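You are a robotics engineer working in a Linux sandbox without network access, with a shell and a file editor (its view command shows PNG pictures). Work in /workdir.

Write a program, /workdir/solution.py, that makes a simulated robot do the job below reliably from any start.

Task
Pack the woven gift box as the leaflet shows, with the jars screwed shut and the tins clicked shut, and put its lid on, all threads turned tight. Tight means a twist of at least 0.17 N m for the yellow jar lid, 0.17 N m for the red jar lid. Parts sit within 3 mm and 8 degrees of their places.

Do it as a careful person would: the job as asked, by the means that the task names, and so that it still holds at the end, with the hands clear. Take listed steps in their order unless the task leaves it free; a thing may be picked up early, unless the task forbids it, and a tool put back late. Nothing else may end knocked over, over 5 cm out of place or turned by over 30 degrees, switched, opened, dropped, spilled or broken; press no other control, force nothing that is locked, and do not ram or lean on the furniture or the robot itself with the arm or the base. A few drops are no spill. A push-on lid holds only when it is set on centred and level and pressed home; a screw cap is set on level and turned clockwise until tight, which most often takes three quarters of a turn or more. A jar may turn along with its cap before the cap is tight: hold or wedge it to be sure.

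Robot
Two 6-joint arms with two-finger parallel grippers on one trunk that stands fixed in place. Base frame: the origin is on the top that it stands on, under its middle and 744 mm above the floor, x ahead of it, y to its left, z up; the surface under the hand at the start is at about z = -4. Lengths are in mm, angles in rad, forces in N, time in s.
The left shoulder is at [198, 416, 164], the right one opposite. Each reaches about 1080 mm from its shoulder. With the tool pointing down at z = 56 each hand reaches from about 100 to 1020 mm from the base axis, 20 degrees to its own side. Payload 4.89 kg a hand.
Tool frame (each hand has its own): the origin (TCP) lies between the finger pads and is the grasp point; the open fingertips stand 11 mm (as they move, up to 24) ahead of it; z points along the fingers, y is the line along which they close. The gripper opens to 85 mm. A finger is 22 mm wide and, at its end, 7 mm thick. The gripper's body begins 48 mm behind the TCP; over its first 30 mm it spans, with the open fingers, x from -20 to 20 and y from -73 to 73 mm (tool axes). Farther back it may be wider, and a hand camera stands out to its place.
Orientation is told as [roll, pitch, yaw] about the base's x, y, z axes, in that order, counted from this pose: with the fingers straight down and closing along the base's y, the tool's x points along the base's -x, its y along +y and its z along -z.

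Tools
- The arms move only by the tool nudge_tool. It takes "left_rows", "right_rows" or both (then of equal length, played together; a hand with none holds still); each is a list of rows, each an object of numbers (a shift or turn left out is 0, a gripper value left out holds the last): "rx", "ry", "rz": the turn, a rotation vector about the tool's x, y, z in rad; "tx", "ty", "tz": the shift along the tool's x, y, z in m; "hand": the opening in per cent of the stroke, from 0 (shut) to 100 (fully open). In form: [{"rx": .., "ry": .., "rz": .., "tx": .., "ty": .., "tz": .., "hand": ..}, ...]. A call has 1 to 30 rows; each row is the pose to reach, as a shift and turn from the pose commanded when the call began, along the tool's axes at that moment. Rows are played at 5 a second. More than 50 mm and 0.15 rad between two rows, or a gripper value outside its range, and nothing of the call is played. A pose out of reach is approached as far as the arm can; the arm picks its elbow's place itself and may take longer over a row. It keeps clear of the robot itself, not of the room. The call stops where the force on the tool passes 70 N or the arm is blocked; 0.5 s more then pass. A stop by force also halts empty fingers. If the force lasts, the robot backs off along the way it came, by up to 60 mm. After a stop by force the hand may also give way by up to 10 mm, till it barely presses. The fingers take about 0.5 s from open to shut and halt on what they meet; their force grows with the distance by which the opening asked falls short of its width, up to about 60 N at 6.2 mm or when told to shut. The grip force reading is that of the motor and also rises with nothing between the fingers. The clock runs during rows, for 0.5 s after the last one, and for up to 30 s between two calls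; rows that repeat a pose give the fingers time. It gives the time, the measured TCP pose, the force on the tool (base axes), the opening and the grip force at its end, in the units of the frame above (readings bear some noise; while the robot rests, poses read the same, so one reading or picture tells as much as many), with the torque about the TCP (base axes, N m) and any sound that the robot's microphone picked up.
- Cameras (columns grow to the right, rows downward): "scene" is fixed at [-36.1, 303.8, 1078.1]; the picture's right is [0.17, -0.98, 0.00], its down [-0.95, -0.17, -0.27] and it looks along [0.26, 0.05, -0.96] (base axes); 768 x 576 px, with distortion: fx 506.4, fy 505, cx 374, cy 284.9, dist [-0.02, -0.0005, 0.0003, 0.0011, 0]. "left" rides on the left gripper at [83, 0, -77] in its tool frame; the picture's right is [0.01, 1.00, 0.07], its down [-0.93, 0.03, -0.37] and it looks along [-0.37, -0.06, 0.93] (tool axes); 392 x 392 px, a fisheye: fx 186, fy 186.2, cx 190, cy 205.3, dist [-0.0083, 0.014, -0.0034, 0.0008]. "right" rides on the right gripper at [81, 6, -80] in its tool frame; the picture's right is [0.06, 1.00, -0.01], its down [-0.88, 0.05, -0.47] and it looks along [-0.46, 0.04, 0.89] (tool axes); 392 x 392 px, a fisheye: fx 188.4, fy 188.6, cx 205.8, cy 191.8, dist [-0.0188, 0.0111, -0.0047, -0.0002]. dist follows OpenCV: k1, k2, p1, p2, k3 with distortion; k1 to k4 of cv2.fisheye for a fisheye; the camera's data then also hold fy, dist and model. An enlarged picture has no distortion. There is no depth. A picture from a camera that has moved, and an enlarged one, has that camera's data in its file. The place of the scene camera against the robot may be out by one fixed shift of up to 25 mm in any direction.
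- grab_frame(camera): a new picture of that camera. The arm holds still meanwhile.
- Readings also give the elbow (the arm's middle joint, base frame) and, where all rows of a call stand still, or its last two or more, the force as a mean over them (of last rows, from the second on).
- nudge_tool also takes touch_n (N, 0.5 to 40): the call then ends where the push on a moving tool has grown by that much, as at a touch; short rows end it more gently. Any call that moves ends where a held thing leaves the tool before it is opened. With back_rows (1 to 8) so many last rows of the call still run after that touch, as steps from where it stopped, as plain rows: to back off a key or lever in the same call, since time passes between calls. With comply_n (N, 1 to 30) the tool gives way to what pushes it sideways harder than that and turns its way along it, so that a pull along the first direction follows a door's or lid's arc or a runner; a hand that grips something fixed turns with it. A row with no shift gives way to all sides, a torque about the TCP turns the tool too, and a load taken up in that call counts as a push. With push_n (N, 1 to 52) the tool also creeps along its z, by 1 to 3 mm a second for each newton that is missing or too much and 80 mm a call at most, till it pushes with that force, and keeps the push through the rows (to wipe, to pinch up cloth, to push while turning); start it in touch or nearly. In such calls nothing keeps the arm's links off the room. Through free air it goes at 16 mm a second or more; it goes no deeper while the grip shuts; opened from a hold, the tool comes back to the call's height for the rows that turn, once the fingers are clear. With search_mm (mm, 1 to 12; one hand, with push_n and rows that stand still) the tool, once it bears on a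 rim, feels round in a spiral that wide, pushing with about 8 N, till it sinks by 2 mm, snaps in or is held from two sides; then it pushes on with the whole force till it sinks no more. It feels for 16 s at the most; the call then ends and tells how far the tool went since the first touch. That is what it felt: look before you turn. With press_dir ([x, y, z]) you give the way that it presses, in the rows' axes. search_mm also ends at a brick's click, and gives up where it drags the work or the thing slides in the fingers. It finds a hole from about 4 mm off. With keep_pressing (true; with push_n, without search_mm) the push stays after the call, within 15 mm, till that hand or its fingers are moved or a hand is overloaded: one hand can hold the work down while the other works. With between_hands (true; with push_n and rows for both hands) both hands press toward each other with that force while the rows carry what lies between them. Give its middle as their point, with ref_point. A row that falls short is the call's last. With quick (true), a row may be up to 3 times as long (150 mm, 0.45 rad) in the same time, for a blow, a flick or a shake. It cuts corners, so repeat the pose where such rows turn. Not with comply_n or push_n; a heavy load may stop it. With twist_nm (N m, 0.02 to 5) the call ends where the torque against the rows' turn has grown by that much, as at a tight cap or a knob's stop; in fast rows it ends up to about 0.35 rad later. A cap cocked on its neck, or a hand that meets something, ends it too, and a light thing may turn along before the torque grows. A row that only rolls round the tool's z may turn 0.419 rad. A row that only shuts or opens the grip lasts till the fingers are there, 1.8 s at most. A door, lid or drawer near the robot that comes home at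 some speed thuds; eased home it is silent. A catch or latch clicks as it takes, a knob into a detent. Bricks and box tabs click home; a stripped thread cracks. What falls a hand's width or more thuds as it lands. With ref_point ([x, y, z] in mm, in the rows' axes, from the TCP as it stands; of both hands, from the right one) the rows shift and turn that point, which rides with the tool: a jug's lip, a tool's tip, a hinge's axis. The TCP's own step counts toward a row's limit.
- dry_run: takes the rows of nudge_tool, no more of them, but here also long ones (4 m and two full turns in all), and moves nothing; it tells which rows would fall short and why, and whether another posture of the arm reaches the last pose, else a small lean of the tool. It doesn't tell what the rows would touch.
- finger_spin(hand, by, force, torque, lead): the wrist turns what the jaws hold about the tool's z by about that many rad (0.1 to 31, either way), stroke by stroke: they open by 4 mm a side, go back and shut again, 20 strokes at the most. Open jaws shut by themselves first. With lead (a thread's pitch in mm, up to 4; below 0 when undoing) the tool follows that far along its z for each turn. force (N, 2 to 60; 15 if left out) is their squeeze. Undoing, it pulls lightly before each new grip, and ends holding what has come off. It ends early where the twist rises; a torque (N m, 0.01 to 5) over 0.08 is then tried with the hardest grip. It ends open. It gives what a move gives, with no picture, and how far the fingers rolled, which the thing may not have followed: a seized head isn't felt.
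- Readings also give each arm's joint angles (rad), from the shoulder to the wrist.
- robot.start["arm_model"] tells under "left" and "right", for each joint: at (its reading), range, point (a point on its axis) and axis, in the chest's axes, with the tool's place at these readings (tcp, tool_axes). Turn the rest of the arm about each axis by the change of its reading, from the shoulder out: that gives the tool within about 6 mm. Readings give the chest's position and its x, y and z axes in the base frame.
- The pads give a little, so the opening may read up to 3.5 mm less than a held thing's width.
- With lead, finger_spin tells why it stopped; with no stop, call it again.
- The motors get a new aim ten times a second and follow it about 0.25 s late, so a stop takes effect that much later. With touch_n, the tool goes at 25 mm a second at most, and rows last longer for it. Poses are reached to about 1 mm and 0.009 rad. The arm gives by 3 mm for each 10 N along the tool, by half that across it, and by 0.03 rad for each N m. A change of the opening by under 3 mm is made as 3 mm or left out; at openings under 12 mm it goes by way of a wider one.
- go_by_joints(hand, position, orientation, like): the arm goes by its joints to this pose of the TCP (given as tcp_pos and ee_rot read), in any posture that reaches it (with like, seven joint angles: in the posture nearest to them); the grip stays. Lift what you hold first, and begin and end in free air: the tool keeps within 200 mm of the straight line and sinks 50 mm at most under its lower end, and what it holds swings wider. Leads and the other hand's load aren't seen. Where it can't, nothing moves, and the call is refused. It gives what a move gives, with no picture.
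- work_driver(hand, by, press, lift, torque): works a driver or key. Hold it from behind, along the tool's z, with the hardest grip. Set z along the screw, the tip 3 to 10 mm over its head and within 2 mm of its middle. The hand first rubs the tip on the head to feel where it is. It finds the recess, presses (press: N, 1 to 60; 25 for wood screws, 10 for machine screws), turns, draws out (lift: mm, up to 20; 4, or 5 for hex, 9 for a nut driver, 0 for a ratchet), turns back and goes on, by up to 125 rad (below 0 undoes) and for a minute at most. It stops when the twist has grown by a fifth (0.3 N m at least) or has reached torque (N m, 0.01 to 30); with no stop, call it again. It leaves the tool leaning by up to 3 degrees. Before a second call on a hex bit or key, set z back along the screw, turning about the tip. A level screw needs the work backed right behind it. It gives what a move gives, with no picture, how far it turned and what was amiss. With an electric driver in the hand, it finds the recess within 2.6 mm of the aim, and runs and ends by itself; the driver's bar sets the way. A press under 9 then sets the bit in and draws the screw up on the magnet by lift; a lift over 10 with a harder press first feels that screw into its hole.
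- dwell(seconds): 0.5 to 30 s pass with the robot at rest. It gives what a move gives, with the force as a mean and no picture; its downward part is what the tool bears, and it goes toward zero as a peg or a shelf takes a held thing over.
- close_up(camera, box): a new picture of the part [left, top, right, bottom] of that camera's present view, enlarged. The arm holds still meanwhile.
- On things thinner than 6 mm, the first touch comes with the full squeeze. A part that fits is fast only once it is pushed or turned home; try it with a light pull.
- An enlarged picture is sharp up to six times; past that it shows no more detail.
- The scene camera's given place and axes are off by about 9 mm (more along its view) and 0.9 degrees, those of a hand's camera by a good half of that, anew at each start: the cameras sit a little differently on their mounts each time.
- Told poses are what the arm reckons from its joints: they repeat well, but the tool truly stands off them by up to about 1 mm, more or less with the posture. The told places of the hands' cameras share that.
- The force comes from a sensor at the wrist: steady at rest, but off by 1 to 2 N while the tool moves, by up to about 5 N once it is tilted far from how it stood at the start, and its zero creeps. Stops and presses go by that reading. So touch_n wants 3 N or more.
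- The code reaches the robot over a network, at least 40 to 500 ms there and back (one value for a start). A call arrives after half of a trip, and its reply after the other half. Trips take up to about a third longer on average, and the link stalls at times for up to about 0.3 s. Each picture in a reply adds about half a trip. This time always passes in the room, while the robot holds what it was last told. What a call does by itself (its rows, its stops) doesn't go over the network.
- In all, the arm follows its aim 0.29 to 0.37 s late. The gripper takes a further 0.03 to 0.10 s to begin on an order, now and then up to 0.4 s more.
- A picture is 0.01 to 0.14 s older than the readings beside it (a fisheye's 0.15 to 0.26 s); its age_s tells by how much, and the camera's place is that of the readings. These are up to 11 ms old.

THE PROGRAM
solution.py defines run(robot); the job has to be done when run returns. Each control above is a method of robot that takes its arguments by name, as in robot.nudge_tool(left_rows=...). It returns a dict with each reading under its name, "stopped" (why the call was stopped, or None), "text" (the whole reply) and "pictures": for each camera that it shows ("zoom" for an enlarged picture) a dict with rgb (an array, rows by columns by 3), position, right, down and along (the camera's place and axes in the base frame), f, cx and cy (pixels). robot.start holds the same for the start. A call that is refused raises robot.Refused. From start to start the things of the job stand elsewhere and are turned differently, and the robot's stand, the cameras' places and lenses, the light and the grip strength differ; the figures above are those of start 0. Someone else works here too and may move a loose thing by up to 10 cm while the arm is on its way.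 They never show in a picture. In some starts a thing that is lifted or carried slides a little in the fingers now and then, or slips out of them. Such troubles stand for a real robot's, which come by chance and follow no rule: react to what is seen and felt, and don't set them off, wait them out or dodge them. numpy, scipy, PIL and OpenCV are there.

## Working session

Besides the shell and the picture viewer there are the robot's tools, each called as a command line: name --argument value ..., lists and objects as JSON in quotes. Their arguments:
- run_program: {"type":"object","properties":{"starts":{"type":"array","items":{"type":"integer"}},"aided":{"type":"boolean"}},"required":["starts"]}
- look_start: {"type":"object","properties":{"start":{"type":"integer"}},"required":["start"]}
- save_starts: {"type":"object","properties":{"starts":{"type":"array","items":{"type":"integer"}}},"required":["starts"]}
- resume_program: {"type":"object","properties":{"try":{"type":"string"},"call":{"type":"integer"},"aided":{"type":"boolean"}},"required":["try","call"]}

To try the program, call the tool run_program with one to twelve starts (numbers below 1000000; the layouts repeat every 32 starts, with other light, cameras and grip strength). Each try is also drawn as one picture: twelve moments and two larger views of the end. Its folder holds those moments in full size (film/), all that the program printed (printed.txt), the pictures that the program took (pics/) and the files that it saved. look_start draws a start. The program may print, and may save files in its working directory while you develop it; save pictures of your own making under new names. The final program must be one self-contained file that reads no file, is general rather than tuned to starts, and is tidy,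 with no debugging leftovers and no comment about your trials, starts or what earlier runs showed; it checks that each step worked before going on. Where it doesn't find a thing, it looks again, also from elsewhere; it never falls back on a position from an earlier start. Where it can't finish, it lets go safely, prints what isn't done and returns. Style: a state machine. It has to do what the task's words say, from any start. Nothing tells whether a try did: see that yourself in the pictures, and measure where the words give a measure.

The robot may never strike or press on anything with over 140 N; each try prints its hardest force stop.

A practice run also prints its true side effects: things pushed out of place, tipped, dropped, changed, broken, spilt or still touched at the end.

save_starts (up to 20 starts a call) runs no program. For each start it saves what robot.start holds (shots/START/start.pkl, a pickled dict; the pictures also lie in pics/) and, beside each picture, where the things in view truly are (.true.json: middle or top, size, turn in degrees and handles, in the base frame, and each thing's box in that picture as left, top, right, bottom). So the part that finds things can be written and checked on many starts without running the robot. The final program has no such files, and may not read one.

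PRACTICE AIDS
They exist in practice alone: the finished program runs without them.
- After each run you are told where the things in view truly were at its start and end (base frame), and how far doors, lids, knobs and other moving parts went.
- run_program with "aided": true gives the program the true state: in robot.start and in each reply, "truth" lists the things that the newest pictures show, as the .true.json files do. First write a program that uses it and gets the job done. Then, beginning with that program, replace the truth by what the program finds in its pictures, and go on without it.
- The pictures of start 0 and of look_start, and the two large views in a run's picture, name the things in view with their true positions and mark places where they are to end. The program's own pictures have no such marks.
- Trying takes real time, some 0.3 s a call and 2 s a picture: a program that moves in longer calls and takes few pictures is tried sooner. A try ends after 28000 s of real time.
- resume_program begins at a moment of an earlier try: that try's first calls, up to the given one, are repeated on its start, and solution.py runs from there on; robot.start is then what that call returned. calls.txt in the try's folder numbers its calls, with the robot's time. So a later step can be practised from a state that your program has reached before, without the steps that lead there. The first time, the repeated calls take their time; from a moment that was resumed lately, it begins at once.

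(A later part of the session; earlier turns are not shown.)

View /workdir/v/a.png

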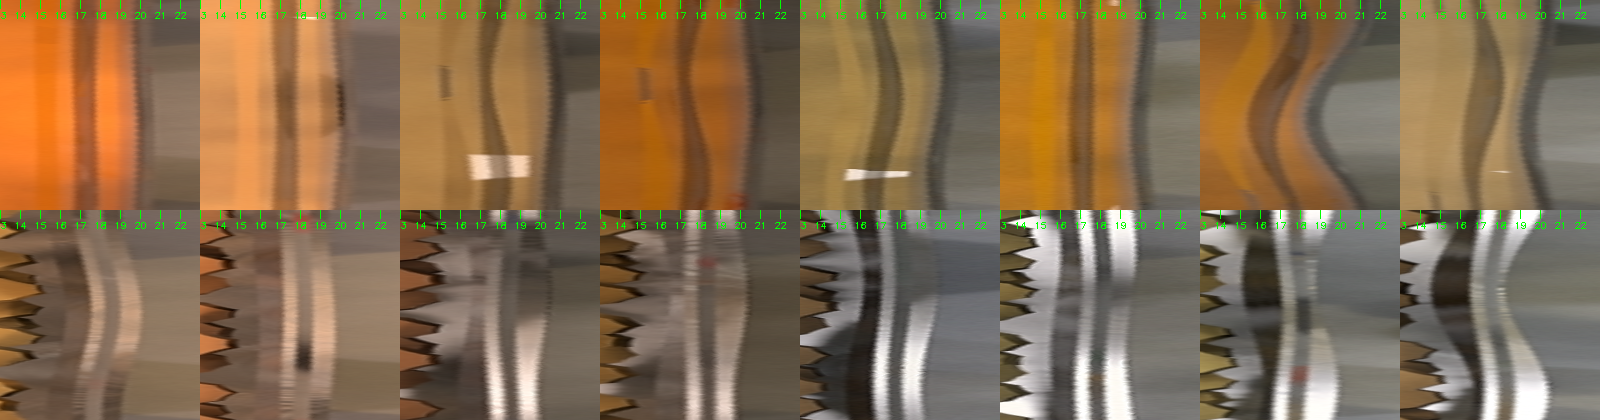

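```bash
cd /workdir && ls . dev dev/src dev/exp runs && cat dev/build.sh && cat dev/src/10_head.py dev/src/20_arms.py
```

```text
.:
__pycache__
dev
pics
runs
shots
solution.py
start0
v

dev:
build.sh
cal0.py
cal1.py
cal2.py
exp
kin0.py
layouts.py
lib.py
meas.py
mont.py
reach.py
src
t1.py
t2.py
t3.py
tile.py

dev/exp:
base0.py
e1.py
e2.py
e3.py
e4.py

dev/src:
10_head.py
20_arms.py
30_camera.py
40_edges.py

runs:
002_start1
004_start0
005_start2
006_start1
007_start21
008_start0
008_start29
008_start3
#!/bin/bash
# build.sh [extra files...] -> solution.py
cd /workdir; cat dev/src/*.py "$@" > solution.py; python3 -m py_compile solution.py && wc -l solution.py
"""Packs the woven gift box as its leaflet shows.

Lengths are in mm, angles in rad, forces in N, all in the base frame unless said otherwise.
"""
import itertools
from collections import namedtuple
from dataclasses import dataclass, replace
from functools import cached_property

import cv2
import numpy as np
from scipy import ndimage
from scipy.optimize import least_squares, linear_sum_assignment
from scipy.sparse import coo_matrix
from scipy.sparse.csgraph import connected_components
from scipy.spatial.transform import Rotation


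class Setback(Exception):
    """A step did not work out; it may be tried again."""


# ---------------------------------------------------------------- geometry

UP = np.array([0.0, 0.0, 1.0])
FINGERS_DOWN = np.diag([-1.0, 1.0, -1.0])


def norm(v):
    return np.linalg.norm(v, axis=-1)


def unit(v):
    return v / (norm(v)[..., None] + 1e-12)


def wrap(angle, period=2 * np.pi):
    return (angle + period / 2) % period - period / 2


def heading(yaw):
    return np.stack([np.cos(yaw), np.sin(yaw), np.zeros_like(yaw)], -1)


def turn(rotvec):
    return Rotation.from_rotvec(rotvec).as_matrix()


def turn_vector(matrix):
    return Rotation.from_matrix(matrix).as_rotvec()


def at_height(point, z):
    return np.array([point[0], point[1], z], float)


class Pose(namedtuple("Pose", "pos rot")):
    """A place and three axes."""

    @staticmethod
    def down(pos, yaw, lean=0.0):
        """The tool pointing down, its fingertips swung ahead by lean."""
        return Pose(np.array(pos, float), turn(UP * yaw) @ turn([0, -lean, 0]) @ FINGERS_DOWN)

    def shifted(self, shift):
        return Pose(self.pos + shift, self.rot)

    def at_height(self, z):
        return Pose(at_height(self.pos, z), self.rot)

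    def turned(self, yaw):
        return Pose(self.pos, turn(UP * yaw) @ self.rot)

    def to_base(self, points):
        return self.pos + np.asarray(points) @ self.rot.T

    def to_local(self, points):
        return (np.asarray(points) - self.pos) @ self.rot

    def split(self):
        """The tool's orientation as a yaw followed by a lean about a level axis."""
        x, y, z, w = Rotation.from_matrix(self.rot @ FINGERS_DOWN).as_quat()
        yaw = wrap(2 * np.arctan2(z, w))
        return yaw, turn_vector(turn(-UP * yaw) @ self.rot @ FINGERS_DOWN)

    @property
    def yaw(self):
        return self.split()[0]


# ---------------------------------------------------------------- the arms' shape

SHOULDER_HEIGHT, UPPER_ARM, FOREARM = 164.0, 425.0, 392.0
WRIST_ASIDE, WRIST_AHEAD, TOOL_LENGTH = 134.0, 100.0, 242.0
JOINT_LOW = np.array([-2.92, -1.60, 0.22, -1.10, 0.25, -3.00])
JOINT_HIGH = np.array([2.92, 1.90, 2.82, 4.70, 2.90, 3.00])
STROKE = 85.0
LINK_RADII = np.array([66.0, 66.0, 50.0, 64.0, 44.0, 44.0, 44.0, 43.0])
LINK_BALLS = (4, 5, 11, 4, 12, 6, 5, 7)
TRUNK = (np.array([[0, 0, 0], [50, 0, 96], [-3, 0, 100]], float),
         np.array([[0, 0, 20], [-85, 0, 90], [-230, 0, 1000]], float),
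         np.array([54.0, 34.0, 26.0]))


def tip_ahead(opening):
    """How far the fingertips stand ahead of the TCP at this opening."""
    return np.sqrt(57.0 ** 2 - (opening / 2 - 6) ** 2) - 33.0


def hand_balls(opening):
    """Balls (x, y, z, radius in the tool frame) that cover the gripper and its camera."""
    tip, half = tip_ahead(opening), opening / 2
    finger = [(x, half + 3.5, tip - back, 4.5) for x in (-7, 0, 7) for back in (4, 14, 28)]
    finger += [(x, half + 8, tip - back, 6.5) for x in (-3, 3) for back in (12, 22, 32)]
    finger += [(0, half + 11, tip - 50, 14), (0, half + 22, tip - 54, 14),
               (0, 33 + 0.6 * half, tip - 76, 17), (0, 46 + 0.3 * half, tip - 96, 17),
               (0, 12, -68, 22), (-43, 7, -93, 18), (-43, 7, -113, 18)]
    balls = np.array(finger, float)
    return np.vstack([balls, balls * [1, -1, 1, 1], [(80, 0, -98, 27), (52, 0, -118, 14)]])


def capsule_gaps(balls, starts, ends, radii):
    """The gap between each ball and each capsule; leading axes broadcast."""
    axis = (ends - starts)[..., None, :, :]
    rel = balls[..., :, None, :3] - starts[..., None, :, :]
    along = np.clip((rel * axis).sum(-1) / (axis * axis).sum(-1), 0, 1)
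    return norm(rel - along[..., None] * axis) - radii - balls[..., :, None, 3]


@dataclass
class Block:
    """An obstacle: a box with these half sizes, or an upright cylinder."""
    pose: Pose
    half: np.ndarray
    round: bool = False

    @staticmethod
    def standing(centre, yaw, half_x, half_y, top, round=False):
        pose = Pose(at_height(centre, top - 500), turn(UP * yaw))
        return Block(pose, np.array([half_x, half_y, 500.0]), round)

    def gaps(self, balls):
        local = np.abs(self.pose.to_local(balls[..., :3]))
        if self.round:
            out = np.stack([norm(local[..., :2]), local[..., 2]], -1) - self.half[1:]
        else:
            out = local - self.half
        return norm(np.maximum(out, 0)) + np.minimum(out.max(-1), 0) - balls[..., 3]


class Arm:
    """One arm: its last readings, the pose it was told to hold, and its kinematics."""

    def __init__(self, side, start):
        self.side = side
        self.mirror = 1.0 if side == "right" else -1.0
        self.base = np.array([60.0, -420.0 * self.mirror, 0.0])
        self.read(start)
        self.aim = self.pose
        self.aim_samples = [1, 1]
        self.load = np.zeros((0, 4))

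    def read(self, reply):
        side = self.side
        rot = Rotation.from_euler("xyz", reply[side + "_ee_rot"]).as_matrix() @ FINGERS_DOWN
        self.pose = Pose(np.array(reply[side + "_tcp_pos"], float), rot)
        self.joints = np.delete(reply[side + "_joint angles"], 2)
        self.opening = reply[side + "_grip_width"]
        self.squeeze = reply[side + "_gripper_force"]
        self.force = np.array(reply.get(side + "_mean force", reply[side + "_contact_force"]))
        self.torque = np.array(reply[side + "_ft_torque"])

    def solve(self, pos, rot):
        """The joint angles, elbow up, for poses; nan where they are out of reach."""
        flip = np.array([1.0, self.mirror, 1.0])
        tool_x, tool_z = rot[..., 0] * flip, rot[..., 2] * flip
        wrist = (pos - self.base) * flip - TOOL_LENGTH * tool_z - SHOULDER_HEIGHT * UP
        with np.errstate(invalid="ignore"):
            swing = (np.arctan2(wrist[..., 1], wrist[..., 0])
                     - np.arcsin(WRIST_ASIDE / norm(wrist[..., :2])))
            ahead, aside = heading(swing), heading(swing + np.pi / 2)
            bend = np.arccos((tool_z * aside).sum(-1))
            pitch = np.arctan2(-(tool_z * ahead).sum(-1), -tool_z[..., 2])
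            out = (wrist * ahead).sum(-1) - WRIST_AHEAD * np.cos(pitch)
            rise = wrist[..., 2] + WRIST_AHEAD * np.sin(pitch)
            elbow = np.arccos((out ** 2 + rise ** 2 - UPPER_ARM ** 2 - FOREARM ** 2)
                              / (2 * UPPER_ARM * FOREARM))
        shoulder = np.arctan2(out, rise) - np.arctan2(FOREARM * np.sin(elbow),
                                                      UPPER_ARM + FOREARM * np.cos(elbow))
        back = np.sin(pitch)[..., None] * UP - np.cos(pitch)[..., None] * ahead
        roll = np.arctan2((tool_x * np.cross(tool_z, back)).sum(-1), (tool_x * back).sum(-1))
        joints = np.stack([wrap(swing), shoulder, elbow, shoulder + elbow - pitch, bend, roll], -1)
        within = ((joints >= JOINT_LOW) & (joints <= JOINT_HIGH)).all(-1)
        return np.where(within[..., None], joints, np.nan)

    def links(self, joints):
        """The ends of the capsules that cover the arm, from its foot to the gripper's body."""
        swing, shoulder, elbow, wrist, bend = (joints[..., i, None] for i in range(5))
        ahead = heading(self.mirror * swing[..., 0])
        aside = heading(self.mirror * (swing[..., 0] + np.pi / 2))

        def tipped(angle):
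            return np.sin(angle) * ahead + np.cos(angle) * UP

        pitch = shoulder + elbow - wrist
        outward = tipped(pitch + np.pi / 2)
        tool_z = np.cos(bend) * aside - np.sin(bend) * tipped(pitch)
        foot = np.broadcast_to(self.base, ahead.shape)
        top = foot + SHOULDER_HEIGHT * UP
        knee = top + UPPER_ARM * tipped(shoulder)
        first = knee + FOREARM * tipped(shoulder + elbow)
        second = first + WRIST_ASIDE * aside
        third = second + WRIST_AHEAD * outward
        starts = [foot, top, top + 138 * aside, knee + 152 * aside, knee + 7 * aside,
                  first - 12 * aside, second - 18 * outward, third - 18 * tool_z]
        ends = [top + 10 * UP, top + 152 * aside, knee + 138 * aside, knee + 7 * aside,
                first + 7 * aside, second, third, third + 125 * tool_z]
        return np.stack(starts, -2), np.stack(ends, -2)

    def link_balls(self, joints, first=0):
        """Balls that cover the links from the given one outward."""
        starts, ends = self.links(joints)
        link = np.repeat(np.arange(len(LINK_BALLS)), LINK_BALLS)
        share = np.concatenate([np.linspace(0, 1, n) for n in LINK_BALLS])[link >= first, None]
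        link = link[link >= first]
        centres = starts[..., link, :] * (1 - share) + ends[..., link, :] * share
        radii = np.broadcast_to(LINK_RADII[link, None], centres.shape[:-1] + (1,))
        return np.concatenate([centres, radii], -1)

    def polar(self, pose):
        """A pose as the arm's swing, its reach, the height and the tool's yaw against the arm."""
        rel = (pose.pos - self.base) * [1, self.mirror, 1]
        reach = np.sqrt(max(rel[0] ** 2 + rel[1] ** 2 - WRIST_ASIDE ** 2, 1.0))
        swing = wrap(np.arctan2(rel[1], rel[0]) - np.arctan2(WRIST_ASIDE, reach))
        return np.array([swing, reach, rel[2], wrap(pose.yaw - self.mirror * swing)])

    def polar_point(self, swing, reach, height):
        rel = np.asarray(reach)[..., None] * heading(swing) + WRIST_ASIDE * heading(swing + np.pi / 2)
        return self.base + rel * [1, self.mirror, 1] + np.asarray(height)[..., None] * UP


def placed_balls(balls, pos, rot):
    """Balls of the tool frame in the base frame, for one pose or many."""
    centres = pos[..., None, :] + np.einsum("...ij,mj->...mi", rot, balls[:, :3])
    return np.concatenate([centres, np.broadcast_to(balls[:, 3:], centres.shape[:-1] + (1,))], -1)


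def stacked(poses):
    return np.array([p.pos for p in poses]), np.array([p.rot for p in poses])


def eased(steps):
    """Shares of a way that start and end slowly, none longer than 1 / steps."""
    count = int(np.ceil(steps)) + (2 if steps > 0.4 else 1)
    lengths = np.minimum(1.0, 0.5 * np.minimum(np.arange(1, count + 1), np.arange(count, 0, -1)))
    return np.cumsum(lengths) / lengths.sum()


def straight(start, goal, step=44.0):
    """Poses along the straight way to goal."""
    shift, spin = goal.pos - start.pos, turn_vector(goal.rot @ start.rot.T)
    return [Pose(start.pos + share * shift, turn(share * spin) @ start.rot)
            for share in eased(max(norm(shift) / step, norm(spin) / 0.13))]


def swept(arm, start, goal, bulge=0.0):
    """Poses along a way that swings round the arm's foot, further out by bulge in its middle."""
    a, b = arm.polar(start), arm.polar(goal)
    for polar, pose in ((a, start), (b, goal)):
        roll = np.nan_to_num(arm.solve(*pose)[5], nan=-arm.mirror * polar[3])
        polar[3] = wrap(polar[3] + arm.mirror * roll) - arm.mirror * roll
    leans = start.split()[1], goal.split()[1]
    misses = start.pos - arm.polar_point(*a[:3]), goal.pos - arm.polar_point(*b[:3])

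    def poses(share):
        s = share[:, None]
        swing, reach, height, yaw = (a + s * (b - a)).T
        pos = arm.polar_point(swing, reach + bulge * np.sin(np.pi * share), height)
        rot = (turn((yaw + arm.mirror * swing)[:, None] * UP)
               @ turn(leans[0] + s * (leans[1] - leans[0])) @ FINGERS_DOWN)
        return pos + misses[0] + s * (misses[1] - misses[0]), rot

    fine = np.linspace(0, 1, 60)
    pos, rot = poses(fine)
    spins = norm(turn_vector(rot[1:] @ rot[:-1].transpose(0, 2, 1)))
    cost = np.r_[0, np.cumsum(np.maximum(norm(np.diff(pos, axis=0)) / 44, spins / 0.13) + 1e-6)]
    return [Pose(*p) for p in zip(*poses(np.interp(eased(cost[-1]) * cost[-1], cost, fine)))]


# ---------------------------------------------------------------- moving

ROOMY = 25.0
PARKS = [(swing, reach, height)
         for reach, height in ((400.0, 330.0), (330.0, 430.0))
         for swing in (-0.4, -0.9, -1.4, -1.9, -2.4, -2.85, 0.0)]


class Rig:
    """Moves the two arms, clear of each other and of the obstacles that it is told of."""

    def __init__(self, robot):
        self.robot = robot
        self.arms = [Arm(side, robot.start) for side in ("left", "right")]
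        self.obstacles = {}
        self.sounds = []

    def other(self, arm):
        return self.arms[arm is self.arms[0]]

    def call(self, control, **arguments):
        try:
            reply = getattr(self.robot, control)(**arguments)
        except self.robot.Refused as refusal:
            raise Setback(f"{control} was refused: {refusal}") from refusal
        if "left_tcp_pos" in reply:
            for arm in self.arms:
                arm.read(reply)
        self.sounds += [str(value) for key, value in reply.items() if "sound" in key]
        return reply

    def heard(self, word):
        return any(word in sound for sound in self.sounds)

    # -- clearance

    def own_gaps(self, arm, poses, opening=None, load=None, ignore=()):
        """For each pose the least gap to the room and to the arm itself; -inf out of reach."""
        pos, rot = stacked(poses)
        joints = arm.solve(pos, rot)
        reached = ~np.isnan(joints[:, 0])
        gaps = np.full(len(poses), -np.inf)
        if not reached.any():
            return gaps
        joints = joints[reached]
        tool = np.vstack([hand_balls(arm.opening if opening is None else opening),
                          arm.load if load is None else load])
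        hand = placed_balls(tool, pos[reached], rot[reached])
        balls = np.concatenate([hand, arm.link_balls(joints, 2)], 1)
        starts, ends = arm.links(joints)
        wrist = np.concatenate([hand, arm.link_balls(joints, 5)], 1)
        found = [capsule_gaps(balls, *TRUNK).min((1, 2)),
                 capsule_gaps(wrist, starts[:, :3], ends[:, :3], LINK_RADII[:3]).min((1, 2)) - 8,
                 capsule_gaps(hand, starts[:, 4:5], ends[:, 4:5], LINK_RADII[4:5]).min((1, 2)) - 8]
        found += [block.gaps(balls).min(1) for name, block in self.obstacles.items()
                  if name not in ignore]
        gaps[reached] = np.min(found, 0)
        return gaps

    def mutual_gaps(self, arm, poses, other_pose=None):
        """For each pose the gap to the other arm, as it stands or at the given pose."""
        other = self.other(arm)
        other_joints = other.joints if other_pose is None else other.solve(*other_pose)
        other_hand = placed_balls(np.vstack([hand_balls(other.opening), other.load]),
                                  *(other_pose or other.pose))
        pos, rot = stacked(poses)
        balls = np.concatenate([placed_balls(np.vstack([hand_balls(arm.opening), arm.load]), pos, rot),
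                                arm.link_balls(arm.solve(pos, rot), 1)], 1)
        links = capsule_gaps(balls, *other.links(other_joints), LINK_RADII).min((1, 2))
        hands = norm(balls[..., None, :3] - other_hand[:, :3]) - balls[..., None, 3] - other_hand[:, 3]
        return np.nan_to_num(np.minimum(links, hands.min((1, 2))) - 8, nan=-np.inf)

    def gaps(self, arm, poses, **how):
        return np.minimum(self.own_gaps(arm, poses, **how), self.mutual_gaps(arm, poses))

    def parks(self, arm):
        """Poses in which an idle arm may wait, the nearest first."""
        here = arm.polar(arm.pose)[0]
        order = sorted(PARKS, key=lambda park: abs(park[0] - here) + park[2] / 200)
        return [Pose.down(arm.polar_point(*park), arm.mirror * park[0]) for park in order]

    def best_park(self, arm, poses):
        """Where the other arm best waits while this one takes these poses, and the gap left."""
        best = (None, self.mutual_gaps(arm, poses).min())
        for park in self.parks(self.other(arm)):
            if best[1] >= 2 * ROOMY:
                break
            gap = self.mutual_gaps(arm, poses, park).min()
            if gap > best[1] + 5:
                best = (park, gap)
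        return best

    def plan(self, arm, goal, height, alone):
        """A way to goal that rises, swings over at this height or more, and sinks."""
        start = arm.aim
        gaps = self.own_gaps if alone else self.gaps
        ends = np.maximum(gaps(arm, [start, goal]), [-300.0, -ROOMY])
        if np.isnan(arm.solve(*goal)[0]):
            raise Setback(f"the {arm.side} arm does not reach {np.round(goal.pos)}")
        best = (-np.inf, None)
        for more, bulge in itertools.product((0, 40, 100, 180), (0, 70, -70, 160)):
            first = start.at_height(max(start.pos[2], height + more))
            last = goal.at_height(max(goal.pos[2], height + more))
            way = ((straight(start, first) if first.pos[2] > start.pos[2] else [])
                   + swept(arm, first, last, bulge)
                   + (straight(last, goal) if last.pos[2] > goal.pos[2] else []))
            places = stacked(way)[0][:, :2]
            wanted = np.minimum.reduce([np.full(len(way), 15.0)] + [
                gap - 3 + 0.05 * norm(places - end.pos[:2]) for gap, end in zip(ends, (start, goal))])
            spare = (gaps(arm, way) - wanted).min()
            if spare >= 0:
                return way
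            if spare > best[0] and (gaps(arm, way) > np.minimum(wanted, 2)).all():
                best = (spare, way)
        if best[1] is None:
            raise Setback(f"the {arm.side} arm has no free way to {np.round(goal.pos)}")
        return best[1]

    # -- motion

    def follow(self, arm, poses, opening=None, rest=0, **options):
        """Plays poses as rows. Returns why that was stopped, or None."""
        poses = list(poses) + [poses[-1]] * rest
        for first in range(0, len(poses), 30):
            part, start = poses[first:first + 30], arm.aim
            rows = []
            for pose in part:
                values = np.r_[start.to_local(pose.pos) / 1000, turn_vector(start.rot.T @ pose.rot)]
                rows.append(dict(zip(("tx", "ty", "tz", "rx", "ry", "rz"), values.tolist())))
                if opening is not None:
                    rows[-1]["hand"] = float(np.clip(100 * opening / STROKE, 0, 100))
            stopped = self.call("nudge_tool", **{arm.side + "_rows": rows}, **options)["stopped"]
            if stopped or "push_n" in options or "comply_n" in options:
                self.forget_aim(arm)
            else:
                self.update_aim(arm, start, part[-1])
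            if stopped:
                return stopped
        return None

    @staticmethod
    def forget_aim(arm):
        """Takes the commanded pose anew from the readings and from how the arm gives."""
        give = arm.pose.rot @ ((arm.force @ arm.pose.rot) * [0.15, 0.15, 0.3])
        arm.aim = arm.pose.shifted(-give if norm(arm.force) > 3 else 0.0)
        arm.aim_samples = [1, 1]

    @staticmethod
    def update_aim(arm, start, goal):
        """Readings scatter round the commanded pose, so their running mean tells it best."""
        shift, spin = norm(goal.pos - start.pos), norm(turn_vector(start.rot.T @ goal.rot))
        misses = [arm.pose.pos - goal.pos, turn_vector(arm.pose.rot @ goal.rot.T)]
        if shift > 120:
            arm.aim_samples[0] = min(arm.aim_samples[0], 2)
        for i, (moved, scatter) in enumerate(((shift > 1.5, 1.3), (spin > 0.02, 0.014))):
            if norm(arm.force) > 6:
                misses[i] = np.zeros(3)
            elif np.abs(misses[i]).max() > scatter:
                arm.aim_samples[i] = 1
            elif moved:
                arm.aim_samples[i] = min(arm.aim_samples[i] + 1, 12)
                misses[i] /= arm.aim_samples[i]
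            else:
                misses[i] = np.zeros(3)
        arm.aim = Pose(goal.pos + misses[0], turn(misses[1]) @ goal.rot)

    def arrive(self, arm, way, **how):
        """Follows a way through free air and checks that its end was reached."""
        stopped = self.follow(arm, way, **how)
        miss = turn_vector(arm.pose.rot @ way[-1].rot.T)
        if stopped or norm(arm.pose.pos - way[-1].pos) > 6 or norm(miss) > 0.04:
            raise Setback(f"the {arm.side} arm fell short of {np.round(way[-1].pos)} ({stopped})")

    def move(self, arm, goal, step=44.0, **how):
        self.arrive(arm, straight(arm.aim, goal, step), **how)

    def travel(self, arm, goal, height=130.0, then=(), **how):
        """Goes to goal over the things on the table; the other arm makes way first."""
        way = self.plan(arm, goal, height, alone=True)
        park, gap = self.best_park(arm, way[::2] + [goal] + list(then))
        if park is not None:
            other = self.other(arm)
            self.arrive(other, self.plan(other, park, 200.0, alone=False))
        if gap < 15:
            way = self.plan(arm, goal, height, alone=False)
        self.arrive(arm, way, **how)

    def feel(self, arm, goal, force, step=2.0):
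        """Creeps toward goal; True if something was touched on the way."""
        count = int(np.ceil(max(norm(goal.pos - arm.aim.pos) / step, 1)))
        way = [Pose(arm.aim.pos + share * (goal.pos - arm.aim.pos), goal.rot)
               for share in np.arange(1, count + 1) / count]
        return self.follow(arm, way, touch_n=force) is not None

    def grip(self, arm, opening):
        self.follow(arm, [arm.aim], opening=opening, rest=2)

    def unfold(self, arm):
        """Brings an arm that stands in another posture into the one that is planned with."""
        if np.abs(arm.solve(*arm.pose) - arm.joints).max() < 0.1:
            return
        for park in self.parks(arm):
            orientation = Rotation.from_matrix(park.rot @ FINGERS_DOWN).as_euler("xyz")
            try:
                self.call("go_by_joints", hand=arm.side, position=park.pos.tolist(),
                          orientation=orientation.tolist(),
                          like=np.insert(arm.solve(*park), 2, 0.0).tolist())
            except Setback:
                continue
            self.forget_aim(arm)
            if np.abs(arm.solve(*arm.pose) - arm.joints).max() < 0.1:
                return
        raise Setback(f"the {arm.side} arm cannot be brought into its working posture")
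```

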